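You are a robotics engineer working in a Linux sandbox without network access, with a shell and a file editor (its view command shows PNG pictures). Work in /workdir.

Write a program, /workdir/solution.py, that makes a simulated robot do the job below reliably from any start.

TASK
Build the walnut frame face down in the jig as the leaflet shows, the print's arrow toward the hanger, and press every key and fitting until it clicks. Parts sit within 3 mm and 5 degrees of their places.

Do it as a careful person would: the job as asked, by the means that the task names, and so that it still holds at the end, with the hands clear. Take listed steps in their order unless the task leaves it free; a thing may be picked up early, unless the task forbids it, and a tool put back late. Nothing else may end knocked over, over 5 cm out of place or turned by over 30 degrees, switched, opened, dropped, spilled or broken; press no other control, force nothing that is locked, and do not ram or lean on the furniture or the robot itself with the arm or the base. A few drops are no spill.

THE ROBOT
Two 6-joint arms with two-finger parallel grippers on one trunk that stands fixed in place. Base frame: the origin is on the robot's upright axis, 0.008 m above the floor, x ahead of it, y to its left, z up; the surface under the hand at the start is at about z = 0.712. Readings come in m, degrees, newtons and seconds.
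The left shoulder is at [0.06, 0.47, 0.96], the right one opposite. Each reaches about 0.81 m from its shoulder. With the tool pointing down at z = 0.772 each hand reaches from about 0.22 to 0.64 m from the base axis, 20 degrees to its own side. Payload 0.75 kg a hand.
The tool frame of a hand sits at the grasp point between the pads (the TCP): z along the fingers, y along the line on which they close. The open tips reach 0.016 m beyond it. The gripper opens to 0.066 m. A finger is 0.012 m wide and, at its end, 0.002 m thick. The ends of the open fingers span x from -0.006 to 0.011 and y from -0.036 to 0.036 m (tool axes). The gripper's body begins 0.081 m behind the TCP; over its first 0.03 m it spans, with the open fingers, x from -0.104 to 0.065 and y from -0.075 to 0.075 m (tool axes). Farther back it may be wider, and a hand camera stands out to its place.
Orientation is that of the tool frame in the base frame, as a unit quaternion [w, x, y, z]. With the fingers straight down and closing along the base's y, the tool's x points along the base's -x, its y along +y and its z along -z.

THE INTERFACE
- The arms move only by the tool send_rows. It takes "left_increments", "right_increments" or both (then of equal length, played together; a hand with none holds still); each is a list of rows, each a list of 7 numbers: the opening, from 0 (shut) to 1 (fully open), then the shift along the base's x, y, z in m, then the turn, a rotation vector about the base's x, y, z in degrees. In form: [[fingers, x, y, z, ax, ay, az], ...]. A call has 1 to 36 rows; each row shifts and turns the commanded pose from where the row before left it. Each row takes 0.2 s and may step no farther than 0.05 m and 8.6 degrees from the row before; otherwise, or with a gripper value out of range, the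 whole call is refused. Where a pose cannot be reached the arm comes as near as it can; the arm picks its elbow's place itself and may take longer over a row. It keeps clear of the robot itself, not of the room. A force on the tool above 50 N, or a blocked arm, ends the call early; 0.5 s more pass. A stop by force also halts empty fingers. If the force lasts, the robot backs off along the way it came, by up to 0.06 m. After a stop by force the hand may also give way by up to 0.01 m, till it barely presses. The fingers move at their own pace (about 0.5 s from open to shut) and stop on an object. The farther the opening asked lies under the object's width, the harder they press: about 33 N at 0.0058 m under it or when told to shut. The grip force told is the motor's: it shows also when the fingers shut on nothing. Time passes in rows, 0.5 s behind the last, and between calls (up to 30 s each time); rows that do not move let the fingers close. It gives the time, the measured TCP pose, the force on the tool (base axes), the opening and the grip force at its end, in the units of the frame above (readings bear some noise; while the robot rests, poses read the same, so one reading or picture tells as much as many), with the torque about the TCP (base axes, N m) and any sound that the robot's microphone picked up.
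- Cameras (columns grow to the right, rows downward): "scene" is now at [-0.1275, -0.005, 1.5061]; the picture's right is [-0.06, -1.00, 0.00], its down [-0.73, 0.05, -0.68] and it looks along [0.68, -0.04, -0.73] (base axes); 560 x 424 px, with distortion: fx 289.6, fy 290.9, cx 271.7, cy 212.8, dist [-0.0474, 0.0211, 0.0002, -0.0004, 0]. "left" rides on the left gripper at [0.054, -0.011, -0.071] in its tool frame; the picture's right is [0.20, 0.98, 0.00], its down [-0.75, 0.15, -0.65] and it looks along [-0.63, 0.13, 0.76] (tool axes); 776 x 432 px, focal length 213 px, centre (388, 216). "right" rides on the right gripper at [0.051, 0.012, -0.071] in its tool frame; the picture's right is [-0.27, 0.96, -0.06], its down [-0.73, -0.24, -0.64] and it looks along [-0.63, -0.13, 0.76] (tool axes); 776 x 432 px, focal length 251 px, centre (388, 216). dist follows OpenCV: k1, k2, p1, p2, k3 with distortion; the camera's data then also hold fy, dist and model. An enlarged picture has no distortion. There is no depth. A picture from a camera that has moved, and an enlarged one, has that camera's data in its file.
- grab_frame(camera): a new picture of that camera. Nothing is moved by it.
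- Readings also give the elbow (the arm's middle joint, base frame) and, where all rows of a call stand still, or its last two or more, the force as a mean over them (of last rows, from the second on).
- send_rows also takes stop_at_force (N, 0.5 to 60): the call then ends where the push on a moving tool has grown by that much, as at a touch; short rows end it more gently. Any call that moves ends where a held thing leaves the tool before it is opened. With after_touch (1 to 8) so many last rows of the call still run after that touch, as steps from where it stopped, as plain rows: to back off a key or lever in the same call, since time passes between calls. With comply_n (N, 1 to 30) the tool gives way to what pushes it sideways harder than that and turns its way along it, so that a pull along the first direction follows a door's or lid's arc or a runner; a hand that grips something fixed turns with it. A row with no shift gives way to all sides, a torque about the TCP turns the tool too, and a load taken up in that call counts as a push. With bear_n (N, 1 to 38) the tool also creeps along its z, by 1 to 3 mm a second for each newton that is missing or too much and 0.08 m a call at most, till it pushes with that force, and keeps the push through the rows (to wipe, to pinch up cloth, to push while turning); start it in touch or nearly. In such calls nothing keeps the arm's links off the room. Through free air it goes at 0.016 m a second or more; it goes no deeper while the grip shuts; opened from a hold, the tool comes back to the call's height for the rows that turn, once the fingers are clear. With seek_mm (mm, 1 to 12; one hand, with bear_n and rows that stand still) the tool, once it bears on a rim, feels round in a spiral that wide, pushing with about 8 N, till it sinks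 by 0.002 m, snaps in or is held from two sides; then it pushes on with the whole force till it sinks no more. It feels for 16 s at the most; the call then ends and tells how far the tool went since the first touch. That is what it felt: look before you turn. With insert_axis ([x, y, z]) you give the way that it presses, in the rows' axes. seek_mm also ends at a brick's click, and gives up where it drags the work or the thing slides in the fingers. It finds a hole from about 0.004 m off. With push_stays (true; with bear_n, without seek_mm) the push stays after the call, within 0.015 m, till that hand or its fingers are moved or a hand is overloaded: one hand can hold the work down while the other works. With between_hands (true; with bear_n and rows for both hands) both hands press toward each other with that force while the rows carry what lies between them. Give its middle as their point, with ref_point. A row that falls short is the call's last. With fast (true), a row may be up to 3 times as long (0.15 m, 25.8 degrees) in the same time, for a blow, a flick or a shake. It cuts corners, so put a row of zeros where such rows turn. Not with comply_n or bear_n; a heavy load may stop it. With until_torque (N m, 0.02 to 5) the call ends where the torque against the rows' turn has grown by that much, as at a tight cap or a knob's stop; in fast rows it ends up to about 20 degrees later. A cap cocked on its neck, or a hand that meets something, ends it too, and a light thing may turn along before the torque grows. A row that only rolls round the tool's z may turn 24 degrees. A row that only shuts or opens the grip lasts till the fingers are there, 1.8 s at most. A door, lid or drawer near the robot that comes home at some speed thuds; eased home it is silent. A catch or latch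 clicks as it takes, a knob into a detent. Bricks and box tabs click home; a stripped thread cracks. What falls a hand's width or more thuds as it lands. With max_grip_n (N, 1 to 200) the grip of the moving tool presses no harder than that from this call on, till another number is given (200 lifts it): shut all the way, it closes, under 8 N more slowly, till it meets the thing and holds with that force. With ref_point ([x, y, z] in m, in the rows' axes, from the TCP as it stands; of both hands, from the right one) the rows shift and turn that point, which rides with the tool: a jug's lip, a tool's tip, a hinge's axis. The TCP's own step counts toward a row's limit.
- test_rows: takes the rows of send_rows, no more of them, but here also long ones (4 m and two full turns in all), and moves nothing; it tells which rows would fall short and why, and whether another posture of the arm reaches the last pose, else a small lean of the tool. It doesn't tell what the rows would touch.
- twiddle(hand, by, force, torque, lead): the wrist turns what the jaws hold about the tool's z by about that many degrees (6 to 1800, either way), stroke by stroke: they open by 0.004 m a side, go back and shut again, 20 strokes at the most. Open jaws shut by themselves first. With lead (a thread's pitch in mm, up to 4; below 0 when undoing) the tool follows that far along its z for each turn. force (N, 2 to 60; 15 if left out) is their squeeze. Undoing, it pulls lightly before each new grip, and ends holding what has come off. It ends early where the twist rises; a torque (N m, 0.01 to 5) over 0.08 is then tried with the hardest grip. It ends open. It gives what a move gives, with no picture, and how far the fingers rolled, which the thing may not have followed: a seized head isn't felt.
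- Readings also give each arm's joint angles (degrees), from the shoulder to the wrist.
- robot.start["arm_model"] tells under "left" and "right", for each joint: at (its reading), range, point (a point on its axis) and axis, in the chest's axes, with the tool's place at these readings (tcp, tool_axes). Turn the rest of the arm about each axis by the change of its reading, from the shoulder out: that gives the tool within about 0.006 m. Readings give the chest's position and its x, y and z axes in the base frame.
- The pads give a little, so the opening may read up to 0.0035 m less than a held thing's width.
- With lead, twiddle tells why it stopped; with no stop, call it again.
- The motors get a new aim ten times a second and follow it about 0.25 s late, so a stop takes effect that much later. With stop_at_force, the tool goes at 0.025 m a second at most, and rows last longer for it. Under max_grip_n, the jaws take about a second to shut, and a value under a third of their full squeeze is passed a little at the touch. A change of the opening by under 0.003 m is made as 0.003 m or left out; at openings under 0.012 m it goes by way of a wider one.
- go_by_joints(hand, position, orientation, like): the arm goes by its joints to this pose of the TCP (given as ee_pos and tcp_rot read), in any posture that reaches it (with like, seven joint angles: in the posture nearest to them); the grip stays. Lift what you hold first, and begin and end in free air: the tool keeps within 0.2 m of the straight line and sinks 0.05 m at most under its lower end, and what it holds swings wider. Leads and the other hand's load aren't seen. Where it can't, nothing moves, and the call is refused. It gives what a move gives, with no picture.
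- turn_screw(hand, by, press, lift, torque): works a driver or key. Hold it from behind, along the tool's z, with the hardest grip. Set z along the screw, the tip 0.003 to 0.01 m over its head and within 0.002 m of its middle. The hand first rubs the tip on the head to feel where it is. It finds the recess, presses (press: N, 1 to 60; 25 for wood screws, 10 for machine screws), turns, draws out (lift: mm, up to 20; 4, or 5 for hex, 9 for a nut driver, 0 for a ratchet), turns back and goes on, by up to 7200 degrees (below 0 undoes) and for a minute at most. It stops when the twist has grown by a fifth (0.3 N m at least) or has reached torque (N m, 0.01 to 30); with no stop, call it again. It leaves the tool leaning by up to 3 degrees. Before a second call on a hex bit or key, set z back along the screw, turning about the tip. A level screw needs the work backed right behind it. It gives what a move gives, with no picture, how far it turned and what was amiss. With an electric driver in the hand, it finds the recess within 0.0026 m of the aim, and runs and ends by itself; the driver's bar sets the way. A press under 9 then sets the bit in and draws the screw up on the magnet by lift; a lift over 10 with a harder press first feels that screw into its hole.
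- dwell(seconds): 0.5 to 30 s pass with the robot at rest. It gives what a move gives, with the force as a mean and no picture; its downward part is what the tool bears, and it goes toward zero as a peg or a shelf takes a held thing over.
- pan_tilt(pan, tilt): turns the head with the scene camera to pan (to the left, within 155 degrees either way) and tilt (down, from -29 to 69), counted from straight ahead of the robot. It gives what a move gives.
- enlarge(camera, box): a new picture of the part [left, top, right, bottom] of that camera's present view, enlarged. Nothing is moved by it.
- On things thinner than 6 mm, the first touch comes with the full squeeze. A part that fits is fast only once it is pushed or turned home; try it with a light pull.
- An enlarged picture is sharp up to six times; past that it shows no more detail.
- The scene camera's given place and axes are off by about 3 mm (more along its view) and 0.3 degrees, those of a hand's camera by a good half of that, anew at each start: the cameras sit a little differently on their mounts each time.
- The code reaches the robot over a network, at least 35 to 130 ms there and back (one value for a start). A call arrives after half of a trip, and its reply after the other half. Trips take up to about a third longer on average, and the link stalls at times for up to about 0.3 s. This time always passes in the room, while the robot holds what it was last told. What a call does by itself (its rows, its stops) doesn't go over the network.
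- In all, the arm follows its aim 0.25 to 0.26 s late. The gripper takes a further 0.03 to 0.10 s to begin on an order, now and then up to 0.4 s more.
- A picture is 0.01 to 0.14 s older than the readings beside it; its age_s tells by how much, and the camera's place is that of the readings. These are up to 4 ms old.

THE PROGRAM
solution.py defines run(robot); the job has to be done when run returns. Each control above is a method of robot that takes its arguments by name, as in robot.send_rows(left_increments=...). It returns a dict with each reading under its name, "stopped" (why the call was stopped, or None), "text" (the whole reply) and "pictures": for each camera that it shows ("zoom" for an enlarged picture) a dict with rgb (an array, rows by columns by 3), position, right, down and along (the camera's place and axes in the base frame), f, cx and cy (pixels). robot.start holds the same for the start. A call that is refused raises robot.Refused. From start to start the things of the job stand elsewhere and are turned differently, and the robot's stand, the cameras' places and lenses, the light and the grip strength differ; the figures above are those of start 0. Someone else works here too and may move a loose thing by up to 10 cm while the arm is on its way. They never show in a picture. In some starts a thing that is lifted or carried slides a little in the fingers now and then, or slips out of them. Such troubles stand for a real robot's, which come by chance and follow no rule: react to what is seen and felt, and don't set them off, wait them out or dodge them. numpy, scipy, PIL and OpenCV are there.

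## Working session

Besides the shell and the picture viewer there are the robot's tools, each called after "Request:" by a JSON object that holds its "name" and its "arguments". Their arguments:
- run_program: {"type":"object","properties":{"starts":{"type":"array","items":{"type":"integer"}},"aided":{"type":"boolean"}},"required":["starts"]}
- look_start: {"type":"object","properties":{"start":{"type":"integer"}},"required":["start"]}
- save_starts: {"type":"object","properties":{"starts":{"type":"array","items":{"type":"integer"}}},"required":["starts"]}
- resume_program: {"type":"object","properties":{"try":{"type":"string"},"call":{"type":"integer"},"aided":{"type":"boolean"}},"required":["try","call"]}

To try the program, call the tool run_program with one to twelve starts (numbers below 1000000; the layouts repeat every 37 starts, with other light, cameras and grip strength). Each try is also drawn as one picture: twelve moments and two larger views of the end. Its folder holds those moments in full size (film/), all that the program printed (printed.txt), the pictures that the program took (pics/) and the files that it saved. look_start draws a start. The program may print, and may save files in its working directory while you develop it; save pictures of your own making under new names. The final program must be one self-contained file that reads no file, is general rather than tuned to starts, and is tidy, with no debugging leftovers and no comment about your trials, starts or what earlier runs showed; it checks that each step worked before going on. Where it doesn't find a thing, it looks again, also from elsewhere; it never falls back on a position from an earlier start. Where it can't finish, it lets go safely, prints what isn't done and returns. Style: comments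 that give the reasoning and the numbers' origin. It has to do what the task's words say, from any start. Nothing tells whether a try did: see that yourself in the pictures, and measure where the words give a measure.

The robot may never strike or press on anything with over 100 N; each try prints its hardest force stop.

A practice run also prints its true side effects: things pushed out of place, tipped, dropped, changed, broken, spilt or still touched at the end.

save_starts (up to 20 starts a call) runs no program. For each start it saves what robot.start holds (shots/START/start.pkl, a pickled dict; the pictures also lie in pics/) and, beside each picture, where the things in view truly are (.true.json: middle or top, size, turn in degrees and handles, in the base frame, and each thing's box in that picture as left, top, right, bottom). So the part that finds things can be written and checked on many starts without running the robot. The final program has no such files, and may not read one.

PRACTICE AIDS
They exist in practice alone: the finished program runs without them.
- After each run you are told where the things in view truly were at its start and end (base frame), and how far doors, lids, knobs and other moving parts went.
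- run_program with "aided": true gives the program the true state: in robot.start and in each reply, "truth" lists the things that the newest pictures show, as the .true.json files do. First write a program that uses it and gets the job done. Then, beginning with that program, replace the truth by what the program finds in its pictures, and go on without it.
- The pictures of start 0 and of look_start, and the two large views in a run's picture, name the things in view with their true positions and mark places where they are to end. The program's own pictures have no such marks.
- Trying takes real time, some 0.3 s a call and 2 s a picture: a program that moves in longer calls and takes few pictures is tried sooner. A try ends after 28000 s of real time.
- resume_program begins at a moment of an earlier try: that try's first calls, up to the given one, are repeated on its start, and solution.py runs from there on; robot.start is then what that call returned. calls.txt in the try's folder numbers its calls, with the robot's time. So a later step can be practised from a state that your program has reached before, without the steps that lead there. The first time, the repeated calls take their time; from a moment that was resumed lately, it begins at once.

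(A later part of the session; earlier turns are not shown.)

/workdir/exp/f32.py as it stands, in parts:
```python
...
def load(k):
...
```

Request:
{"name": "run_program", "arguments": {"starts": [63,99,111,75,130,131,133,87,129,132,97,89], "aided": true}}

```text
start 63: the program ran to its end; ended at 2744 s after 1424 calls; force stops 0; side effects: none; picture: runs/038_start63/film.png
truly, at the start (base frame, m): long moulding middle [0.435, 0.258, 0.735], turned 14.0 degrees; short moulding middle [0.518, 0.435, 0.735], turned 14.0 degrees; long moulding middle [0.439, 0.334, 0.735], turned 0.0 degrees; short moulding middle [0.506, 0.486, 0.735], turned 18.0 degrees; acrylic pane middle [0.423, -0.235, 0.788], turned -96.0 degrees; window mount middle [0.461, -0.239, 0.788], turned -96.0 degrees; red pickup print middle [0.499, -0.243, 0.789], turned -96.0 degrees; studded backing board middle [0.535, -0.246, 0.789], turned -96.0 degrees; dovetail key middle [0.322, 0.014, 0.726], turned -164.0 degrees; retaining button middle [0.29, 0.238, 0.725], turned 26.0 degrees; dovetail key middle [0.277, -0.329, 0.726], turned 78.0 degrees; retaining button middle [0.302, -0.062, 0.725], turned 159.0 degrees; dovetail key middle [0.404, -0.129, 0.726], turned -175.0 degrees; retaining button middle [0.331, -0.283, 0.725], turned -49.0 degrees; dovetail key middle [0.276, -0.24, 0.726], turned 84.0 degrees; retaining button middle [0.31, 0.158, 0.725], turned -140.0 degrees
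truly, at the end (base frame, m): long moulding middle [0.382, 0.071, 0.752], turned -96.0 degrees; short moulding middle [0.462, 0.158, 0.752], turned 174.0 degrees; long moulding middle [0.524, 0.056, 0.752], turned 84.0 degrees; short moulding middle [0.443, -0.032, 0.752], turned -6.0 degrees; acrylic pane middle [0.452, 0.063, 0.749], turned -96.0 degrees; window mount middle [0.454, 0.062, 0.752], turned -96.0 degrees; red pickup print middle [0.454, 0.062, 0.755], turned 84.0 degrees; studded backing board middle [0.454, 0.062, 0.761], turned -96.0 degrees; dovetail key middle [0.389, 0.169, 0.753], turned -6.0 degrees; retaining button middle [0.462, 0.156, 0.766], turned -163.0 degrees; retaining button middle [0.522, 0.056, 0.766], turned -175.0 degrees; retaining button middle [0.443, -0.03, 0.766], turned 61.0 degrees; dovetail key middle [0.369, -0.027, 0.753], turned 83.0 degrees; retaining button middle [0.384, 0.07, 0.766], turned -94.0 degrees; sawtooth hanger middle [0.498, -0.371, 0.725], turned 143.0 degrees; wall buffer middle [0.427, 0.122, 0.766], turned 141.0 degrees
truly, parts that move: mailer right inner wall turns from 90 (shut) to 0 (open) degrees: -0 at the start, -0 to -0 on the way, -0 at the end; mailer right wall top turns from 90 (shut) to 0 (open) degrees: -0 at the start, -0 to -0 on the way, -0 at the end; mailer right front ear turns from 90 (shut) to 0 (open) degrees: -0 at the start, -0 to -0 on the way, -0 at the end
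<run_path>.Trouble: a buffer was not found

start 99: the program ran to its end; ended at 1489 s after 904 calls; force stops 0; side effects: none; picture: runs/038_start99/film.png
truly, at the start (base frame, m): long moulding middle [0.469, 0.356, 0.733], turned 8.0 degrees; short moulding middle [0.418, 0.206, 0.733], turned -1.0 degrees; long moulding middle [0.43, 0.286, 0.733], turned 3.0 degrees; short moulding middle [0.472, 0.459, 0.733], turned -10.0 degrees; acrylic pane middle [0.435, -0.284, 0.793], turned -88.0 degrees; window mount middle [0.477, -0.282, 0.793], turned -88.0 degrees; red pickup print middle [0.52, -0.281, 0.793], turned -88.0 degrees; studded backing board middle [0.559, -0.28, 0.793], turned -88.0 degrees; dovetail key middle [0.234, 0.34, 0.724], turned 3.0 degrees; retaining button middle [0.352, -0.41, 0.723], turned 76.0 degrees; dovetail key middle [0.331, -0.196, 0.724], turned 34.0 degrees; retaining button middle [0.259, 0.081, 0.723], turned 105.0 degrees; dovetail key middle [0.279, -0.245, 0.724], turned 70.0 degrees; retaining button middle [0.334, -0.361, 0.723], turned 35.0 degrees; dovetail key middle [0.376, -0.157, 0.724], turned 24.0 degrees; retaining button middle [0.314, 0.355, 0.723], turned 26.0 degrees
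truly, at the end (base frame, m): long moulding middle [0.511, 0.019, 0.753], turned 91.0 degrees; short moulding middle [0.429, 0.122, 0.753], turned -178.0 degrees; long moulding middle [0.352, 0.014, 0.753], turned -88.0 degrees; short moulding middle [0.434, -0.09, 0.753], turned 2.0 degrees; red pickup print middle [0.431, 0.016, 0.756], turned 91.0 degrees; studded backing board middle [0.431, 0.018, 0.762], turned -88.0 degrees; dovetail key middle [0.51, 0.128, 0.754], turned -179.0 degrees; retaining button middle [0.434, -0.087, 0.768], turned -114.0 degrees; dovetail key middle [0.517, -0.09, 0.754], turned 4.0 degrees; retaining button middle [0.508, 0.019, 0.768], turned 152.0 degrees; dovetail key middle [0.352, -0.095, 0.754], turned -88.0 degrees; retaining button middle [0.355, 0.014, 0.768], turned -54.0 degrees; dovetail key middle [0.347, 0.123, 0.754], turned -178.0 degrees; retaining button middle [0.429, 0.12, 0.768], turned -152.0 degrees; sawtooth hanger middle [0.463, 0.019, 0.767], turned -89.0 degrees; wall buffer middle [0.393, 0.081, 0.768], turned -28.0 degrees
truly, parts that move: mailer right inner wall turns from 90 (shut) to 0 (open) degrees: -0 at the start, -0 to -0 on the way, -0 at the end

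start 111: the program ran to its end; ended at 1758 s after 1058 calls; force stops 0; side effects: mitre knob2 was dropped, not set down; picture: runs/038_start111/film.png
truly, at the start (base frame, m): long moulding middle [0.472, 0.16, 0.728], turned 2.0 degrees; short moulding middle [0.569, 0.224, 0.728], turned -165.0 degrees; long moulding middle [0.466, 0.415, 0.728], turned 16.0 degrees; short moulding middle [0.572, 0.328, 0.728], turned -9.0 degrees; acrylic pane middle [0.489, -0.319, 0.787], turned -88.0 degrees; window mount middle [0.531, -0.318, 0.788], turned -88.0 degrees; red pickup print middle [0.573, -0.316, 0.788], turned -88.0 degrees; studded backing board middle [0.612, -0.315, 0.788], turned -88.0 degrees; dovetail key middle [0.312, -0.147, 0.719], turned 150.0 degrees; retaining button middle [0.438, 0.278, 0.718], turned 17.0 degrees; dovetail key middle [0.386, -0.384, 0.719], turned 7.0 degrees; retaining button middle [0.324, 0.009, 0.718], turned 7.0 degrees; dovetail key middle [0.396, -0.436, 0.719], turned -156.0 degrees; dovetail key middle [0.455, -0.428, 0.719], turned 60.0 degrees; retaining button middle [0.306, 0.068, 0.718], turned 114.0 degrees; sawtooth hanger middle [0.333, -0.232, 0.717], turned 124.0 degrees
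truly, at the end (base frame, m): long moulding middle [0.405, -0.022, 0.747], turned -88.0 degrees; short moulding middle [0.48, 0.085, 0.747], turned -178.0 degrees; long moulding middle [0.561, -0.017, 0.747], turned 92.0 degrees; short moulding middle [0.487, -0.124, 0.747], turned 2.0 degrees; studded backing board middle [0.483, -0.02, 0.757], turned -88.0 degrees; dovetail key middle [0.561, 0.091, 0.749], turned 92.0 degrees; retaining button middle [0.48, 0.083, 0.762], turned 126.0 degrees; retaining button middle [0.408, -0.022, 0.762], turned 1.0 degrees; retaining button middle [0.727, -0.29, 0.724], turned 176.0 degrees; dovetail key middle [0.568, -0.124, 0.749], turned 1.0 degrees; retaining button middle [0.559, -0.017, 0.762], turned 116.0 degrees; sawtooth hanger middle [0.333, -0.232, 0.717], turned 124.0 degrees; wall buffer middle [0.306, 0.159, 0.719], turned -14.0 degrees; label middle [0.428, 0.569, 0.787], turned -88.0 degrees; label feeder middle [0.471, 0.571, 0.749], turned -88.0 degrees; mailer right inner wall middle [0.375, 0.696, 0.713], turned to -0.0 degrees (shut 90.0, open 0.0)
truly, parts that move: mailer right inner wall turns from 90 (shut) to 0 (open) degrees: -0 at the start, -0 to -0 on the way, -0 at the end
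<run_path>.Trouble: no hand can bring the button to its place

start 75: the program ran to its end; ended at 2200 s after 1307 calls; force stops 0; side effects: none; picture: runs/038_start75/film.png
truly, at the start (base frame, m): long moulding middle [0.472, 0.298, 0.738], turned -177.0 degrees; short moulding middle [0.422, 0.165, 0.738], turned -177.0 degrees; long moulding middle [0.456, 0.228, 0.738], turned 2.0 degrees; short moulding middle [0.418, 0.375, 0.738], turned 175.0 degrees; acrylic pane middle [0.527, -0.335, 0.793], turned -86.0 degrees; window mount middle [0.566, -0.332, 0.793], turned -86.0 degrees; red pickup print middle [0.605, -0.329, 0.793], turned -86.0 degrees; studded backing board middle [0.641, -0.326, 0.793], turned -86.0 degrees; dovetail key middle [0.325, -0.132, 0.729], turned -165.0 degrees; retaining button middle [0.496, -0.356, 0.728], turned 33.0 degrees; dovetail key middle [0.339, -0.373, 0.729], turned -15.0 degrees; retaining button middle [0.301, -0.222, 0.728], turned 140.0 degrees; dovetail key middle [0.331, 0.088, 0.729], turned -74.0 degrees; retaining button middle [0.335, -0.01, 0.728], turned 87.0 degrees; retaining button middle [0.569, -0.206, 0.728], turned 74.0 degrees; sawtooth hanger middle [0.371, -0.047, 0.728], turned 148.0 degrees
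truly, at the end (base frame, m): long moulding middle [0.579, -0.03, 0.756], turned 94.0 degrees; short moulding middle [0.5, 0.061, 0.756], turned -176.0 degrees; long moulding middle [0.434, -0.041, 0.756], turned -86.0 degrees; short moulding middle [0.514, -0.132, 0.756], turned 4.0 degrees; studded backing board middle [0.506, -0.034, 0.765], turned -86.0 degrees; retaining button middle [0.436, -0.041, 0.77], turned 84.0 degrees; dovetail key middle [0.589, -0.129, 0.757], turned -175.0 degrees; retaining button middle [0.577, -0.03, 0.77], turned -160.0 degrees; dovetail key middle [0.575, 0.07, 0.757], turned -86.0 degrees; retaining button middle [0.5, 0.059, 0.77], turned 71.0 degrees; retaining button middle [0.634, -0.014, 0.728], turned -11.0 degrees; sawtooth hanger middle [0.371, -0.047, 0.728], turned 148.0 degrees; wall buffer middle [0.274, 0.415, 0.729], turned -79.0 degrees; label middle [0.427, 0.55, 0.798], turned -86.0 degrees; mailer right inner wall middle [0.37, 0.675, 0.724], turned to -0.0 degrees (shut 90.0, open 0.0); mailer right front ear middle [0.286, 0.743, 0.724], turned to -0.0 degrees (shut 90.0, open 0.0)
truly, parts that move: mailer right inner wall turns from 90 (shut) to 0 (open) degrees: -0 at the start, -0 to -0 on the way, -0 at the end; mailer right front ear turns from 90 (shut) to 0 (open) degrees: -0 at the start, -0 to -0 on the way, -0 at the end
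<run_path>.Trouble: no hand can bring the button to its place

start 130: the program ran to its end; ended at 1473 s after 865 calls; force stops 0; side effects: none; picture: runs/038_start130/film.png
truly, at the start (base frame, m): long moulding middle [0.639, 0.403, 0.728], turned -164.0 degrees; short moulding middle [0.534, 0.321, 0.728], turned -7.0 degrees; long moulding middle [0.566, 0.254, 0.728], turned -179.0 degrees; short moulding middle [0.482, 0.183, 0.728], turned 180.0 degrees; acrylic pane middle [0.559, -0.313, 0.784], turned -87.0 degrees; window mount middle [0.599, -0.311, 0.784], turned -87.0 degrees; red pickup print middle [0.639, -0.309, 0.784], turned -87.0 degrees; studded backing board middle [0.676, -0.307, 0.785], turned -87.0 degrees; dovetail key middle [0.389, -0.068, 0.719], turned 118.0 degrees; retaining button middle [0.366, -0.206, 0.718], turned -155.0 degrees; dovetail key middle [0.362, -0.006, 0.719], turned 79.0 degrees; retaining button middle [0.36, 0.089, 0.718], turned 43.0 degrees; dovetail key middle [0.376, -0.256, 0.719], turned -171.0 degrees; retaining button middle [0.357, -0.095, 0.718], turned 118.0 degrees; dovetail key middle [0.341, 0.361, 0.719], turned 154.0 degrees; retaining button middle [0.475, -0.238, 0.718], turned -41.0 degrees
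truly, at the end (base frame, m): long moulding middle [0.619, -0.01, 0.746], turned 93.0 degrees; short moulding middle [0.55, -0.113, 0.746], turned 3.0 degrees; long moulding middle [0.47, -0.018, 0.746], turned -87.0 degrees; short moulding middle [0.539, 0.086, 0.746], turned -177.0 degrees; studded backing board middle [0.546, -0.014, 0.755], turned -87.0 degrees; dovetail key middle [0.627, -0.112, 0.748], turned -175.0 degrees; retaining button middle [0.472, -0.017, 0.761], turned -108.0 degrees; dovetail key middle [0.462, 0.085, 0.748], turned 5.0 degrees; retaining button middle [0.539, 0.084, 0.761], turned 1.0 degrees; dovetail key middle [0.473, -0.12, 0.748], turned -87.0 degrees; retaining button middle [0.617, -0.01, 0.761], turned -109.0 degrees; dovetail key middle [0.617, 0.093, 0.748], turned -84.0 degrees; retaining button middle [0.55, -0.111, 0.761], turned 53.0 degrees; sawtooth hanger middle [0.576, -0.012, 0.76], turned -87.0 degrees; wall buffer middle [0.509, 0.045, 0.761], turned -50.0 degrees; wall buffer middle [0.515, -0.075, 0.761], turned -168.0 degrees
truly, parts that move: mailer right inner wall turns from 90 (shut) to 0 (open) degrees: -0 at the start, -0 to -0 on the way, -0 at the end; mailer right front ear turns from 90 (shut) to 0 (open) degrees: -0 at the start, -0 to -0 on the way, -0 at the end; mailer right wall top turns from 90 (shut) to 0 (open) degrees: -0 at the start, -0 to -0 on the way, -0 at the end

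start 131: the program ran to its end; ended at 34 s after 82 calls; force stops 0; side effects: none; picture: runs/038_start131/film.png
truly, at the start (base frame, m): long moulding middle [0.466, 0.27, 0.733], turned 5.0 degrees; short moulding middle [0.463, 0.15, 0.733], turned -173.0 degrees; long moulding middle [0.433, 0.202, 0.733], turned 5.0 degrees; short moulding middle [0.409, 0.362, 0.733], turned -139.0 degrees; acrylic pane middle [0.373, -0.353, 0.788], turned -96.0 degrees; window mount middle [0.413, -0.357, 0.788], turned -96.0 degrees; red pickup print middle [0.452, -0.362, 0.788], turned -96.0 degrees; studded backing board middle [0.488, -0.365, 0.788], turned -96.0 degrees; dovetail key middle [0.249, -0.383, 0.724], turned -17.0 degrees; retaining button middle [0.233, -0.341, 0.723], turned -9.0 degrees; retaining button middle [0.246, -0.471, 0.723], turned -31.0 degrees; dovetail key middle [0.345, -0.371, 0.724], turned 41.0 degrees; dovetail key middle [0.303, -0.202, 0.724], turned -153.0 degrees; retaining button middle [0.317, -0.306, 0.723], turned 100.0 degrees; sawtooth hanger middle [0.258, -0.021, 0.723], turned -28.0 degrees; wall buffer middle [0.265, 0.352, 0.724], turned -159.0 degrees
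truly, at the end (base frame, m): long moulding middle [0.466, 0.27, 0.733], turned 5.0 degrees; short moulding middle [0.463, 0.15, 0.733], turned -173.0 degrees; long moulding middle [0.433, 0.202, 0.733], turned 5.0 degrees; short moulding middle [0.409, 0.362, 0.733], turned -139.0 degrees; acrylic pane middle [0.373, -0.353, 0.788], turned -96.0 degrees; window mount middle [0.413, -0.357, 0.788], turned -96.0 degrees; red pickup print middle [0.452, -0.362, 0.788], turned -96.0 degrees; studded backing board middle [0.488, -0.365, 0.788], turned -96.0 degrees; dovetail key middle [0.249, -0.383, 0.724], turned -17.0 degrees; retaining button middle [0.233, -0.341, 0.723], turned -9.0 degrees; retaining button middle [0.246, -0.471, 0.723], turned -31.0 degrees; dovetail key middle [0.345, -0.371, 0.724], turned 41.0 degrees; dovetail key middle [0.303, -0.202, 0.724], turned -153.0 degrees; retaining button middle [0.317, -0.306, 0.723], turned 100.0 degrees; sawtooth hanger middle [0.258, -0.021, 0.723], turned -28.0 degrees; wall buffer middle [0.265, 0.352, 0.724], turned -159.0 degrees
<run_path>.Trouble: the rack with its four sheets was not seen

start 133: the program ran to its end; ended at 2183 s after 1314 calls; force stops 1, the hardest at 77 N; side effects: mitre knob0 was dropped, not set down; picture: runs/038_start133/film.png
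truly, at the start (base frame, m): long moulding middle [0.426, 0.305, 0.74], turned 0.0 degrees; short moulding middle [0.353, 0.361, 0.74], turned 8.0 degrees; long moulding middle [0.587, 0.376, 0.74], turned -153.0 degrees; short moulding middle [0.339, 0.545, 0.74], turned 63.0 degrees; acrylic pane middle [0.459, -0.172, 0.793], turned -84.0 degrees; window mount middle [0.496, -0.168, 0.793], turned -84.0 degrees; red pickup print middle [0.534, -0.164, 0.793], turned -84.0 degrees; studded backing board middle [0.568, -0.16, 0.793], turned -84.0 degrees; dovetail key middle [0.277, 0.031, 0.732], turned 36.0 degrees; retaining button middle [0.341, -0.17, 0.731], turned -51.0 degrees; dovetail key middle [0.344, -0.222, 0.732], turned 112.0 degrees; retaining button middle [0.261, 0.096, 0.731], turned 150.0 degrees; dovetail key middle [0.446, 0.564, 0.732], turned -149.0 degrees; retaining button middle [0.514, -0.034, 0.731], turned -38.0 degrees; sawtooth hanger middle [0.479, 0.504, 0.73], turned 30.0 degrees; wall buffer middle [0.408, -0.231, 0.731], turned -30.0 degrees
truly, at the end (base frame, m): long moulding middle [0.357, 0.119, 0.757], turned -84.0 degrees; short moulding middle [0.416, 0.219, 0.757], turned -174.0 degrees; long moulding middle [0.494, 0.134, 0.757], turned 96.0 degrees; short moulding middle [0.435, 0.034, 0.757], turned 6.0 degrees; studded backing board middle [0.425, 0.126, 0.765], turned -84.0 degrees; dovetail key middle [0.507, 0.039, 0.758], turned 6.0 degrees; retaining button middle [0.358, 0.119, 0.77], turned 15.0 degrees; retaining button middle [0.416, 0.217, 0.77], turned 156.0 degrees; dovetail key middle [0.487, 0.23, 0.758], turned 96.0 degrees; retaining button middle [0.492, 0.134, 0.77], turned -14.0 degrees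; sawtooth hanger middle [0.479, 0.504, 0.73], turned 30.0 degrees; label middle [0.327, 0.709, 0.8], turned -84.0 degrees; corner sample middle [0.345, -0.578, 0.733], turned -140.0 degrees; label feeder middle [0.37, 0.714, 0.763], turned -84.0 degrees; corner sample middle [0.431, -0.597, 0.733], turned -82.0 degrees; corner sample middle [0.412, -0.736, 0.733], turned -61.0 degrees
truly, parts that move: mailer right inner wall turns from 90 (shut) to 0 (open) degrees: -0 at the start, -0 to -0 on the way, -0 at the end; mailer right wall top turns from 90 (shut) to 0 (open) degrees: -0 at the start, -0 to -0 on the way, -0 at the end; mailer right front ear turns from 90 (shut) to 0 (open) degrees: -0 at the start, -0 to -0 on the way, -0 at the end; mailer right outer wall turns from 90 (shut) to 0 (open) degrees: -0 at the start, -0 to -0 on the way, -0 at the end
<run_path>.Trouble: no hand can bring the button to its place

start 87: the program ran to its end; ended at 872 s after 450 calls; force stops 0; side effects: none; picture: runs/038_start87/film.png
truly, at the start (base frame, m): long moulding middle [0.433, 0.451, 0.741], turned 5.0 degrees; short moulding middle [0.438, 0.268, 0.741], turned 10.0 degrees; long moulding middle [0.556, 0.487, 0.741], turned 148.0 degrees; short moulding middle [0.381, 0.389, 0.741], turned 178.0 degrees; acrylic pane middle [0.465, -0.202, 0.794], turned -91.0 degrees; window mount middle [0.502, -0.203, 0.794], turned -91.0 degrees; red pickup print middle [0.539, -0.204, 0.794], turned -91.0 degrees; studded backing board middle [0.573, -0.204, 0.794], turned -91.0 degrees; dovetail key middle [0.336, 0.085, 0.733], turned 84.0 degrees; retaining button middle [0.267, -0.166, 0.732], turned 138.0 degrees; dovetail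 key middle [0.28, 0.227, 0.733], turned 157.0 degrees; retaining button middle [0.28, 0.439, 0.732], turned 38.0 degrees; dovetail key middle [0.334, 0.566, 0.733], turned -143.0 degrees; retaining button middle [0.273, -0.286, 0.732], turned -59.0 degrees; dovetail key middle [0.604, -0.085, 0.733], turned 107.0 degrees; retaining button middle [0.519, -0.316, 0.732], turned 134.0 degrees
truly, at the end (base frame, m): long moulding middle [0.4, 0.1, 0.758], turned -91.0 degrees; short moulding middle [0.47, 0.191, 0.758], turned 179.0 degrees; long moulding middle [0.538, 0.096, 0.758], turned 89.0 degrees; short moulding middle [0.466, 0.005, 0.758], turned -1.0 degrees; acrylic pane middle [0.465, -0.202, 0.794], turned -91.0 degrees; window mount middle [0.502, -0.203, 0.794], turned -91.0 degrees; red pickup print middle [0.539, -0.204, 0.794], turned -91.0 degrees; studded backing board middle [0.573, -0.204, 0.794], turned -91.0 degrees; dovetail key middle [0.337, 0.088, 0.733], turned 87.0 degrees; retaining button middle [0.267, -0.166, 0.732], turned 138.0 degrees; dovetail key middle [0.322, 0.053, 0.731], turned -76.0 degrees; retaining button middle [0.28, 0.439, 0.732], turned 38.0 degrees; retaining button middle [0.273, -0.286, 0.732], turned -59.0 degrees; retaining button middle [0.519, -0.316, 0.732], turned 134.0 degrees; sawtooth hanger middle [0.426, 0.557, 0.732], turned -155.0 degrees; wall buffer middle [0.282, -0.104, 0.733], turned -58.0 degrees
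<run_path>.Trouble: the key has shifted in the fingers

start 129: the program ran to its end; ended at 1435 s after 832 calls; force stops 0; side effects: none; picture: runs/038_start129/film.png
truly, at the start (base frame, m): long moulding middle [0.419, 0.237, 0.728], turned 12.0 degrees; short moulding middle [0.443, 0.37, 0.728], turned -4.0 degrees; long moulding middle [0.449, 0.292, 0.728], turned 12.0 degrees; short moulding middle [0.497, 0.469, 0.728], turned 26.0 degrees; acrylic pane middle [0.422, -0.249, 0.783], turned -91.0 degrees; window mount middle [0.461, -0.249, 0.783], turned -91.0 degrees; red pickup print middle [0.5, -0.25, 0.783], turned -91.0 degrees; studded backing board middle [0.536, -0.25, 0.783], turned -91.0 degrees; retaining button middle [0.378, -0.114, 0.719], turned 11.0 degrees; retaining button middle [0.273, 0.088, 0.719], turned 16.0 degrees; retaining button middle [0.271, 0.516, 0.719], turned -44.0 degrees; retaining button middle [0.386, 0.466, 0.719], turned 163.0 degrees; sawtooth hanger middle [0.289, -0.345, 0.718], turned 153.0 degrees; wall buffer middle [0.271, 0.294, 0.719], turned 43.0 degrees; wall buffer middle [0.39, -0.225, 0.719], turned 148.0 degrees; walnut frame leaflet middle [0.669, 0.161, 0.845], turned -94.0 degrees
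truly, at the end (base frame, m): long moulding middle [0.354, 0.052, 0.746], turned -91.0 degrees; short moulding middle [0.428, 0.148, 0.746], turned 179.0 degrees; long moulding middle [0.499, 0.05, 0.746], turned 89.0 degrees; short moulding middle [0.425, -0.046, 0.746], turned -1.0 degrees; acrylic pane middle [0.426, 0.05, 0.743], turned -91.0 degrees; red pickup print middle [0.426, 0.052, 0.749], turned 89.0 degrees; studded backing board middle [0.427, 0.051, 0.755], turned -90.0 degrees; dovetail key middle [0.5, -0.05, 0.747], turned 179.0 degrees; retaining button middle [0.425, -0.044, 0.76], turned 7.0 degrees; dovetail key middle [0.353, 0.152, 0.747], turned -178.0 degrees; retaining button middle [0.497, 0.05, 0.76], turned 135.0 degrees; dovetail key middle [0.35, -0.048, 0.747], turned 89.0 degrees; retaining button middle [0.428, 0.146, 0.76], turned 137.0 degrees; dovetail key middle [0.503, 0.149, 0.747], turned 87.0 degrees; retaining button middle [0.356, 0.052, 0.76], turned 81.0 degrees; sawtooth hanger middle [0.456, 0.051, 0.759], turned -90.0 degrees
truly, parts that move: mailer right inner wall turns from 90 (shut) to 0 (open) degrees: -0 at the start, -0 to -0 on the way, -0 at the end; mailer right wall top turns from 90 (shut) to 0 (open) degrees: -0 at the start, -0 to -0 on the way, -0 at the end

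start 132: the program ran to its end; ended at 1786 s after 941 calls; force stops 0; side effects: none; picture: runs/038_start132/film.png
truly, at the start (base frame, m): long moulding middle [0.366, 0.172, 0.739], turned 15.0 degrees; short moulding middle [0.428, 0.247, 0.739], turned 174.0 degrees; long moulding middle [0.612, 0.296, 0.739], turned -15.0 degrees; short moulding middle [0.26, 0.397, 0.739], turned -90.0 degrees; acrylic pane middle [0.43, -0.33, 0.793], turned -89.0 degrees; window mount middle [0.469, -0.33, 0.793], turned -89.0 degrees; red pickup print middle [0.508, -0.329, 0.793], turned -89.0 degrees; studded backing board middle [0.544, -0.329, 0.793], turned -89.0 degrees; dovetail key middle [0.243, -0.205, 0.73], turned 55.0 degrees; retaining button middle [0.336, -0.463, 0.729], turned 45.0 degrees; dovetail key middle [0.263, 0.088, 0.73], turned 125.0 degrees; retaining button middle [0.333, 0.319, 0.729], turned -49.0 degrees; dovetail key middle [0.274, -0.053, 0.73], turned -106.0 degrees; retaining button middle [0.37, -0.399, 0.729], turned -93.0 degrees; dovetail key middle [0.276, -0.353, 0.73], turned 127.0 degrees; sawtooth hanger middle [0.368, -0.235, 0.728], turned 89.0 degrees
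truly, at the end (base frame, m): long moulding middle [0.354, -0.032, 0.756], turned -89.0 degrees; short moulding middle [0.425, 0.066, 0.756], turned -179.0 degrees; long moulding middle [0.498, -0.029, 0.756], turned 91.0 degrees; short moulding middle [0.427, -0.127, 0.756], turned 1.0 degrees; red pickup print middle [0.427, -0.029, 0.759], turned 91.0 degrees; studded backing board middle [0.425, -0.029, 0.765], turned -89.0 degrees; dovetail key middle [0.502, -0.129, 0.757], turned 2.0 degrees; retaining button middle [0.427, -0.125, 0.77], turned -135.0 degrees; dovetail key middle [0.5, 0.07, 0.757], turned 91.0 degrees; retaining button middle [0.425, 0.064, 0.77], turned 135.0 degrees; dovetail key middle [0.35, 0.068, 0.757], turned -179.0 degrees; retaining button middle [0.356, -0.032, 0.77], turned 178.0 degrees; dovetail key middle [0.353, -0.131, 0.757], turned 90.0 degrees; retaining button middle [0.496, -0.029, 0.77], turned -140.0 degrees; sawtooth hanger middle [0.454, -0.029, 0.769], turned -90.0 degrees; wall buffer middle [0.393, -0.088, 0.77], turned -108.0 degrees
truly, parts that move: mailer right inner wall turns from 90 (shut) to 0 (open) degrees: -0 at the start, -0 to -0 on the way, -0 at the end

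start 97: the program ran to its end; ended at 1429 s after 900 calls; force stops 0; side effects: none; picture: runs/038_start97/film.png
truly, at the start (base frame, m): long moulding middle [0.425, 0.234, 0.743], turned -5.0 degrees; short moulding middle [0.477, 0.304, 0.743], turned 175.0 degrees; long moulding middle [0.415, 0.516, 0.743], turned 177.0 degrees; short moulding middle [0.387, 0.401, 0.743], turned -180.0 degrees; acrylic pane middle [0.393, -0.242, 0.798], turned -96.0 degrees; window mount middle [0.432, -0.246, 0.798], turned -96.0 degrees; red pickup print middle [0.471, -0.25, 0.798], turned -96.0 degrees; studded backing board middle [0.507, -0.254, 0.799], turned -96.0 degrees; retaining button middle [0.329, -0.358, 0.734], turned -74.0 degrees; dovetail key middle [0.329, -0.165, 0.734], turned 42.0 degrees; retaining button middle [0.258, 0.325, 0.734], turned 131.0 degrees; dovetail key middle [0.24, -0.333, 0.734], turned -146.0 degrees; retaining button middle [0.297, -0.136, 0.734], turned -157.0 degrees; sawtooth hanger middle [0.272, 0.087, 0.733], turned -102.0 degrees; wall buffer middle [0.315, 0.198, 0.734], turned -180.0 degrees; walnut frame leaflet middle [0.676, 0.076, 0.86], turned -100.0 degrees
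truly, at the end (base frame, m): long moulding middle [0.354, 0.064, 0.761], turned -96.0 degrees; short moulding middle [0.437, 0.154, 0.761], turned 174.0 degrees; long moulding middle [0.5, 0.048, 0.761], turned 84.0 degrees; short moulding middle [0.416, -0.041, 0.761], turned -6.0 degrees; window mount middle [0.427, 0.056, 0.761], turned -96.0 degrees; red pickup print middle [0.427, 0.056, 0.764], turned 84.0 degrees; studded backing board middle [0.426, 0.058, 0.77], turned -96.0 degrees; dovetail key middle [0.34, -0.035, 0.762], turned 83.0 degrees; retaining button middle [0.416, -0.039, 0.775], turned 115.0 degrees; dovetail key middle [0.514, 0.148, 0.762], turned -96.0 degrees; retaining button middle [0.437, 0.152, 0.775], turned -56.0 degrees; dovetail key middle [0.491, -0.052, 0.762], turned -9.0 degrees; retaining button middle [0.498, 0.049, 0.775], turned -157.0 degrees; dovetail key middle [0.362, 0.165, 0.762], turned -6.0 degrees; retaining button middle [0.356, 0.064, 0.775], turned -118.0 degrees; sawtooth hanger middle [0.456, 0.055, 0.774], turned -97.0 degrees
truly, parts that move: mailer right inner wall turns from 90 (shut) to 0 (open) degrees: -0 at the start, -0 to -0 on the way, -0 at the end

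start 89: the program ran to its end; ended at 1705 s after 925 calls; force stops 0; side effects: none; picture: runs/038_start89/film.png
truly, at the start (base frame, m): long moulding middle [0.48, 0.404, 0.736], turned -30.0 degrees; short moulding middle [0.455, 0.242, 0.736], turned 167.0 degrees; long moulding middle [0.468, 0.308, 0.736], turned 171.0 degrees; short moulding middle [0.49, 0.162, 0.736], turned -3.0 degrees; acrylic pane middle [0.442, -0.312, 0.795], turned -94.0 degrees; window mount middle [0.485, -0.315, 0.795], turned -94.0 degrees; red pickup print middle [0.527, -0.319, 0.795], turned -94.0 degrees; studded backing board middle [0.566, -0.322, 0.795], turned -94.0 degrees; dovetail key middle [0.376, -0.39, 0.726], turned 16.0 degrees; retaining button middle [0.699, 0.272, 0.725], turned -140.0 degrees; dovetail key middle [0.33, -0.165, 0.726], turned 116.0 degrees; retaining button middle [0.453, -0.444, 0.725], turned -17.0 degrees; dovetail key middle [0.314, 0.045, 0.726], turned -136.0 degrees; retaining button middle [0.321, -0.229, 0.725], turned 71.0 degrees; dovetail key middle [0.271, -0.188, 0.726], turned 136.0 degrees; retaining button middle [0.27, -0.244, 0.725], turned -151.0 degrees
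truly, at the end (base frame, m): long moulding middle [0.549, -0.02, 0.755], turned 86.0 degrees; short moulding middle [0.463, -0.119, 0.755], turned -4.0 degrees; long moulding middle [0.392, -0.008, 0.755], turned -94.0 degrees; short moulding middle [0.479, 0.091, 0.755], turned 176.0 degrees; red pickup print middle [0.47, -0.015, 0.758], turned 86.0 degrees; studded backing board middle [0.47, -0.013, 0.764], turned -94.0 degrees; dovetail key middle [0.544, -0.128, 0.756], turned -4.0 degrees; retaining button middle [0.479, 0.089, 0.77], turned -114.0 degrees; dovetail key middle [0.561, 0.088, 0.756], turned -94.0 degrees; retaining button middle [0.463, -0.117, 0.77], turned 160.0 degrees; dovetail key middle [0.398, 0.1, 0.756], turned -2.0 degrees; retaining button middle [0.394, -0.008, 0.77], turned 65.0 degrees; dovetail key middle [0.381, -0.116, 0.756], turned 89.0 degrees; retaining button middle [0.547, -0.019, 0.77], turned 143.0 degrees; sawtooth hanger middle [0.501, -0.016, 0.769], turned -95.0 degrees; wall buffer middle [0.439, 0.053, 0.77], turned -98.0 degrees
truly, parts that move: mailer right inner wall turns from 90 (shut) to 0 (open) degrees: -0 at the start, -0 to -0 on the way, -0 at the end; mailer right front ear turns from 90 (shut) to 0 (open) degrees: -0 at the start, -0 to -0 on the way, -0 at the end
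```

```bash
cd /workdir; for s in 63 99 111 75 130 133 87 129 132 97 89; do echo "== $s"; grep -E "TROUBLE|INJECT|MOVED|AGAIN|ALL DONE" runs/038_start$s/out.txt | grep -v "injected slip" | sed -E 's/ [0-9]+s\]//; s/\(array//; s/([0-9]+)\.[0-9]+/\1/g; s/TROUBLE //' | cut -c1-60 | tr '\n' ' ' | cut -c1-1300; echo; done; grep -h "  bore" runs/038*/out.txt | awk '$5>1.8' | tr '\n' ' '
```

```text
== 63
[76 a long is no longer where it was [80 AGAIN [([425, 343, 735]), 0)] [150 the key has shifted in the fingers [541 INJECT button [549 AGAIN [([297, 165, 725]), 2)] [601 INJECT button [609 AGAIN [([296, -51, 725]), 1)] [664 INJECT button [672 AGAIN [([ 329, -286,  725]), 0)] [756 the buffer did not go into its seat [821 INJECT buffer [871 AGAIN [] [871 a buffer is no longer where it was [963 a buffer was not found [1055 a buffer was not found [1147 a buffer was not found [1239 a buffer was not found [1331 a buffer was not found [1423 a buffer was not found 

== 99
[155 INJECT key [163 AGAIN [([340, 231, 725]), 85)] [212 INJECT key [221 AGAIN [([ 362, -161,  727]), 2)] [374 the key did not click [401 the key did not click [903 ALL DONE clicks 10 

== 111
[98 a long is no longer where it was [103 AGAIN [([374, 436, 736]), 0)] [210 a moulding did not go down between the stops [254 INJECT key [262 AGAIN [([ 303, -136,  727]), 0)] [344 INJECT key [352 AGAIN [([ 448, -419,  727 ]), 0)] [763 INJECT button [781 AGAIN [([ 717, -281 ,  731]), 94)] [793 a button is no longer where it was [798 AGAIN [([ 718, -283 ,  732 ]), 91)] [808 no hand can bring the button to its place [857 no hand can bring the button to its place [907 no hand can bring the button to its place [957 no hand can bring the button to its place [1007 no hand can bring the button to its place [1057 no hand can bring the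 button to its place 

== 75
[315 INJECT key [323 AGAIN [([ 779, -389,  726]), 2)] [393 the key did not click [420 the key did not click [446 the key did not click [666 the fingertips did not rise over the near moulding [713 INJECT button [721 AGAIN [([309,   0, 725]), 2)] [787 INJECT button [810 AGAIN [([637, -10, 725]), 2)] [818 no hand can bring the button to its place [949 no hand can bring the button to its place [1000 no hand can bring the button to its place [1051 no hand can bring the button to its place [1102 no hand can bring the button to its place [1153 no hand can bring the button to its place [1204 no hand can bring the button to its place [1255 no hand can bring the button to its place [1306 no hand can bring the button to its place 

== 130
[526 a button is no longer where it was [540 AGAIN [([342, -12, 725]), 0)] [555 INJECT button [572 AGAIN [([377,   4, 725]), 3)] [723 INJECT buffer [740 AGAIN [([359, 318, 726]), 179)] [864 ALL DONE clicks 11 

== 133
[141 a long is no longer where it was [155 AGAIN [([343, 296, 733]), 0)] [252 INJECT key [269 AGAIN [([269, -72, 724]), 88)] [405 INJECT key [413 AGAIN [([ 360, -179,  726]), 1)] [422 MOVED button [512 -32 725] [498 -25 725 ] [488 the left arm was stopped: stopped in row 2 (left hand): [513 the key did not click [537 the key did not click [732 INJECT button [759 AGAIN [([185, 583, 725]), 2)] [768 no hand can bring the button to its place [956 no hand can bring the button to its place [1007 no hand can bring the button to its place [1058 no hand can bring the button to its place [1109 no hand can bring the button to its place [1160 no hand can bring the button to its place [1211 no hand can bring the button to its place [1262 no hand can bring the button to its place [1313 no hand can bring the button to its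 place 

== 87
[38 the right arm was stopped: out of reach [202 INJECT key [219 AGAIN [([304 , 122, 726]), 15)] [229 a key is no longer where it was [234 AGAIN [([303, 121, 723]), 90)] [261 something lies where the key was to be set down [278 MOVED key [323 148 724] [332 157 726] [283 the fingers closed to 12 mm on the key [304 a key is no longer where it was [309 AGAIN [([328, 156, 724]), 89)] [364 the key did not go into its seat [416 the key did not go into its seat [440 the key has shifted in the fingers 

== 129
[146 INJECT key [155 AGAIN [([221,  39, 726]), 1)] [595 INJECT button [603 AGAIN [([ 379, -115,  730 ]), 93)] [716 INJECT buffer [733 AGAIN [([ 350 , -217,  726 ]), 0)] [831 ALL DONE clicks 11 

== 132
[127 INJECT short [136 AGAIN [([264, 376, 735]), 1)] [197 INJECT key [205 AGAIN [([280,  98, 726]), 2)] [216 a key is no longer where it was [221 AGAIN [([280,  98, 724]), 90)] [297 INJECT key [305 AGAIN [([ 253, -203,  726 ]), 6)] [702 the button has shifted in the fingers [847 INJECT hanger [855 AGAIN [([ 383, -232.  ,  725]), 178)] [869 the fingers closed to 0 mm on the hanger [940 ALL DONE clicks 11 

== 97
[236 INJECT key [253 AGAIN [([ 246, -329,  727]), 1)] [531 INJECT button [548 AGAIN [([ 248, -129 ,  731]), 95)] [600 the button did not go into its seat [719 INJECT button [727 AGAIN [([ 339, -353,  726]), 0)] [899 ALL DONE clicks 11 

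== 89
[533 INJECT button [542 AGAIN [([ 358, -213.  ,  727]), 2)] [766 INJECT hanger [774 AGAIN [([347, 472, 724]), 172)] [804 something lies where the hanger was to be set down [830 a straight move is out of the left arm's reach [859 a hanger is no longer where it was [863 AGAIN [([358, 210, 725 ]), 87)] [924 ALL DONE clicks 11 

[614 1285s]   bore button 4.41 [616 1309s]   bore button 3.32 [618 1324s]   bore button 3.73 [620 1347s]   bore button 3.89 [582 1271s]   bore button 10.08 [585 1286s]   bore button 10.73 [553 1175s]   bore button 5.56 [556 1191s]   bore button 12.23 [568 1192s]   bore button 2.44 [620 1331s]   bore button 7.79 [622 1353s]   bore button 9.44 
```

```bash
cd /workdir && grep -E "LAID|DEPTHS key|STEP (8|9|10|11) |PRESS|HOME|>>|TROUBLE" runs/038_start99/out.txt | head -64 | cut -c1-130
```

```text
[73 240s] LAID [-0.87 -0.57  0.    0.    0.   -0.11]
[97 286s] LAID [-0.41  1.02  0.    0.    0.   -0.12]
[130 351s] LAID [ 0.75  0.81  0.    0.    0.   -0.88]
[147 387s] LAID [-0.3  -0.85  0.    0.    0.    0.1 ]
[155 400s] TROUBLE injected slip
[199 508s]   DEPTHS key [-0.2 -0.1 -0.3 -0.2  3.3] [ 1.8 -1.   1. ]
[211 531s]   >> None thud
[212 531s] TROUBLE injected slip
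[260 620s]   DEPTHS key [1.6 4.4] [ 0.6 -2.   1.5]
[285 659s]   DEPTHS key [0.8 4.6] [3.1 3.1 0.3]
[315 718s]   DEPTHS key [0.4 0.4 1.6 4.1] [-0.6 -0.4  1.1]
[319 723s] STEP 8 pressing the keys
[326 731s]   PRESS 3 [ 0.2   0.65 -1.07  0.16 -0.04 -0.06] [-1.2 -1.1  6.8]
[327 733s]   PRESS 10 [ 0.22  0.61 -0.56  0.06 -0.09 -0.07] [-0.3 -0.6 14.1]
[328 736s]   >> None snap
[328 736s]   PRESS 17 [-0.42  0.51  0.56  0.01  0.01 -0.06] [ 0.  -0.2 20.9]
[332 740s]   HOME [0.07 0.09 1.09] 1.6316085027046217
[332 740s] STEP 9 pressing the keys
[338 746s]   PRESS 3 [-1.56 -1.13 -0.66 -0.26  0.45 -0.11] [-2.  -2.   6.8]
[339 748s]   >> None snap
[339 748s]   PRESS 10 [-1.89 -1.07  0.45 -0.41  0.52 -0.12] [-0.6 -1.4 13.2]
[343 753s]   HOME [-0.46  0.21  0.52] 1.8487476557749287
[343 753s] STEP 10 pressing the keys
[351 765s]   PRESS 3 [-0.14  0.07  0.21 -0.07 -0.11  0.04] [-0.2 -0.3 10.2]
[352 766s]   >> None snap
[352 766s]   PRESS 10 [-0.57  0.3   1.12  0.11  0.19  0.09] [-0.9  0.2 15. ]
[356 770s]   HOME [-0.35  0.1   0.46] 1.1235875341086639
[356 770s] STEP 11 pressing the keys
[364 776s]   PRESS 3 [-0.57  0.4  -0.14  0.17 -0.01 -0.04] [ 2.8 -1.1  8.4]
[365 778s]   PRESS 10 [-0.99  0.54  0.06  0.22  0.1  -0.04] [-2.8  2.5 19.2]
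[366 779s]   PRESS 17 [-1.09  0.64  0.16  0.22  0.1  -0.04] [ 0.   1.6 22.6]
[367 781s]   PRESS 23 [-1.5   0.74  0.5   0.41  0.26 -0.02] [-3.4  3.1 34.6]
[368 783s]   PRESS 27 [-1.63  0.8   0.65  0.63  0.18  0.05] [-1.8  2.  38.6]
[369 784s]   PRESS 31 [-1.69  0.94  0.67  0.74  0.12 -0.09] [ 1.8 -1.4 42.7]
[370 786s]   PRESS 35 [-1.59  0.84  0.76  0.74  0.12 -0.08] [-2.8  2.2 44.9]
[374 789s]   HOME [ 0.57 -0.21  0.34] 1.7973261062636572
[374 789s] TROUBLE the key did not click
[391 813s]   PRESS 3 [ 0.31 -0.01 -0.11 -0.11 -0.11 -0.08] [ 2.1 -2.2  8.6]
[392 814s]   PRESS 10 [ 0.09  0.08  0.21  0.06  0.07 -0.06] [ 1.5 -1.1 19.9]
[393 816s]   PRESS 17 [ 0.04  0.05  0.32  0.12  0.29 -0.05] [ 2.6 -2.1 28.3]
[394 817s]   PRESS 23 [ 0.04  0.05  0.42  0.12  0.29 -0.05] [ 3.7 -2.2 31.6]
[395 819s]   PRESS 27 [-0.16  0.01  0.35  0.26  0.38 -0.  ] [ 3.5 -2.9 37.2]
[396 820s]   PRESS 31 [-0.16  0.01  0.45  0.26  0.38 -0.  ] [ 0.4 -0.5 40. ]
[397 822s]   PRESS 35 [-0.28 -0.06  0.55  0.29  0.49  0.  ] [ 5.  -3.7 45.6]
[401 826s]   HOME [ 0.62 -0.24 -0.16] 1.5898323551570472
[401 826s] TROUBLE the key did not click
[419 850s]   PRESS 3 [-0.39  0.92 -0.29  0.26  0.18  0.03] [0.9 0.1 5.9]
[420 852s]   PRESS 10 [-0.58  0.92  0.01  0.25  0.18 -0.04] [-1.2  1.8 13.7]
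[421 854s]   PRESS 17 [-0.83  1.05  0.13  0.35  0.1  -0.12] [-0.6  0.6 21.7]
[422 856s]   PRESS 23 [-1.02  1.06  0.48  0.58  0.21 -0.11] [ 3.4 -0.6 33.6]
[423 858s]   PRESS 27 [-1.03  0.95  0.5   0.73  0.38 -0.2 ] [-2.7  1.7 38.5]
[424 860s]   PRESS 31 [-1.07  1.07  0.56  1.06  0.41 -0.17] [ 7.  -3.3 40.3]
[425 862s]   PRESS 35 [-1.22  1.1   0.73  1.38  0.46 -0.08] [ 5.4 -1.2 47.6]
[429 866s]   HOME [ 0.56 -0.65  0.93] 2.3689118046973494
[655 1461s]   PRESS 3 [ 0.18 -0.45  0.51 -0.15 -0.04  0.  ] [-4.4  3.5  5.1]
[656 1464s]   PRESS 10 [ 0.06 -0.21  0.82 -0.09  0.07  0.05] [-0.7  1.4 15.2]
[657 1467s]   PRESS 17 [-0.16 -0.18  1.12 -0.05  0.17  0.16] [ 3.  -1.9 23.6]
[658 1470s]   >> None snap
[658 1470s]   PRESS 23 [-0.05 -0.57  2.02 -0.05  0.17  0.16] [ 2.3 -0.8 30.1]
[662 1476s]   HOME [-0.04 -0.03  0.84] 1.1824647116738705
[694 1542s]   PRESS 3 [ 0.6  -0.02  0.06 -0.12 -0.01 -0.01] [ 1.8 -1.9  8.7]
[695 1546s]   PRESS 10 [0.42 0.04 0.49 0.01 0.06 0.17] [-0.1 -0.4 14.8]
[696 1549s]   PRESS 17 [0.22 0.14 0.8  0.01 0.06 0.17] [-4.7  4.7 22. ]
[697 1553s]   >> None snap
```

```bash
cd /workdir && cat exp/tr.py; cat > exp/f53.py <<'EOF'
import pickle,sys
for r in sys.argv[2:]:
    L=pickle.load(open('/workdir/runs/%s/log.pkl'%r,'rb')); seen={}
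    for l in L:
        for t in l.get('truth') or []:
            if sys.argv[1] in t['name'] and t['tilt']>20: seen.setdefault((tuple(round(c,2) for c in t['centre']),round(t['tilt'],-1)),[]).append(l['n'])
    print(r,[(k,v[0],v[-1]) for k,v in seen.items() if len(v)>6])
EOF
python3 exp/f53.py key 038_start{99,75,133,132,111,97,129,87}
```

```text
"""tr.py RUN a b name : truth of the thing nearest the active hand, with readings"""
import pickle,sys,numpy as np
np.set_printoptions(precision=1,suppress=True,linewidth=200)
L=pickle.load(open('/workdir/runs/%s/log.pkl'%sys.argv[1],'rb')); side='left'
for l in L:
    for s in('left','right'):
        if s+'_increments' in l['kw']: side=s
    if int(sys.argv[2])<=l['n']<=int(sys.argv[3]) and l['name']=='send_rows':
        r=l['r']; p=np.array(r[side+'_ee_pos']); T=[t for t in r.get('truth',[]) if sys.argv[4] in t['name']]
        t=min(T,key=lambda t:np.linalg.norm(np.array(t['centre'])-p)) if T else None
        print(l['n'],side[0],len(l['kw'][side+'_increments']),p*1e3,'w%.1f'%(r[side+'_grip_width']*1e3),'F',np.array(r[side+'_force']),t and (np.array(t['centre'])*1e3,t['yaw'],t.get('tilt')))
038_start99 []
038_start75 []
038_start133 []
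038_start132 []
038_start111 []
038_start97 []
038_start129 []
038_start87 []
```

```bash
cd /workdir && sed -i "s/l.get('truth') or \[\]/(l.get('r') or {}).get('truth') or []/; s/t\['tilt'\]>20/t.get('tilt',0)>20/" exp/f53.py; python3 exp/f53.py key 038_start{99,75,133,132,111,97,129,87}; python3 exp/f53.py button 038_start{63,75,130,129,97,89}; ls runs/038_start99 | grep -E "^s0(1[6-9]|20|33|37)" | tr '\n' ' '
```

```text
038_start99 [(((0.35, 0.23, 0.72), 90), 154, 177), (((0.51, 0.13, 0.77), 180), 182, 199), (((0.51, 0.13, 0.75), 180), 200, 904)]
038_start75 [(((0.78, -0.39, 0.73), 180), 314, 337), (((0.44, -0.14, 0.77), 180), 355, 372), (((0.44, -0.14, 0.76), 180), 373, 1307)]
038_start133 [(((0.27, -0.07, 0.73), 90), 251, 282), (((0.26, 0.02, 0.73), 90), 286, 293), (((0.27, 0.16, 0.73), 180), 297, 305), (((0.34, 0.21, 0.77), 180), 310, 319), (((0.34, 0.21, 0.76), 180), 320, 1300)]
038_start132 [(((0.27, 0.1, 0.73), 90), 196, 236)]
038_start111 []
038_start97 []
038_start129 []
038_start87 [(((0.3, 0.12, 0.73), 90), 202, 248), (((0.32, 0.15, 0.73), 90), 251, 388), (((0.33, 0.15, 0.73), 90), 266, 323), (((0.32, 0.19, 0.73), 90), 326, 334), (((0.54, 0.19, 0.78), 90), 335, 441), (((0.54, 0.19, 0.77), 90), 339, 410), (((0.55, 0.19, 0.77), 90), 344, 365), (((0.54, 0.19, 0.77), 100), 411, 417), (((0.32, 0.05, 0.73), 90), 421, 450)]
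038_start63 []
038_start75 []
038_start130 [(((0.39, 0.0, 0.72), 180), 554, 589)]
038_start129 [(((0.38, -0.11, 0.72), 80), 594, 623), (((0.3, -0.22, 0.72), 80), 627, 633)]
038_start97 [(((0.24, -0.13, 0.74), 80), 530, 561), (((0.34, -0.21, 0.74), 80), 565, 571), (((0.36, 0.07, 0.78), 180), 580, 601), (((0.39, 0.27, 0.74), 80), 629, 635)]
038_start89 [(((0.33, -0.22, 0.73), 80), 564, 570)]
s0163_024.jpg s0163_025.jpg s0174_026.jpg s0181_027.jpg s0181_028.jpg s0184_029.jpg s0184_030.jpg s0187_031.jpg s0187_032.jpg s0190_033.jpg s0190_034.jpg s0193_035.jpg s0193_036.jpg s0196_037.jpg s0196_038.jpg s0199_039.jpg s0199_040.jpg s0203_041.jpg s0203_042.jpg s0207_043.jpg s0332_087.jpg s0332_088.jpg s0335_089.jpg s0335_090.jpg s0374_099.jpg s0374_100.jpg 
```

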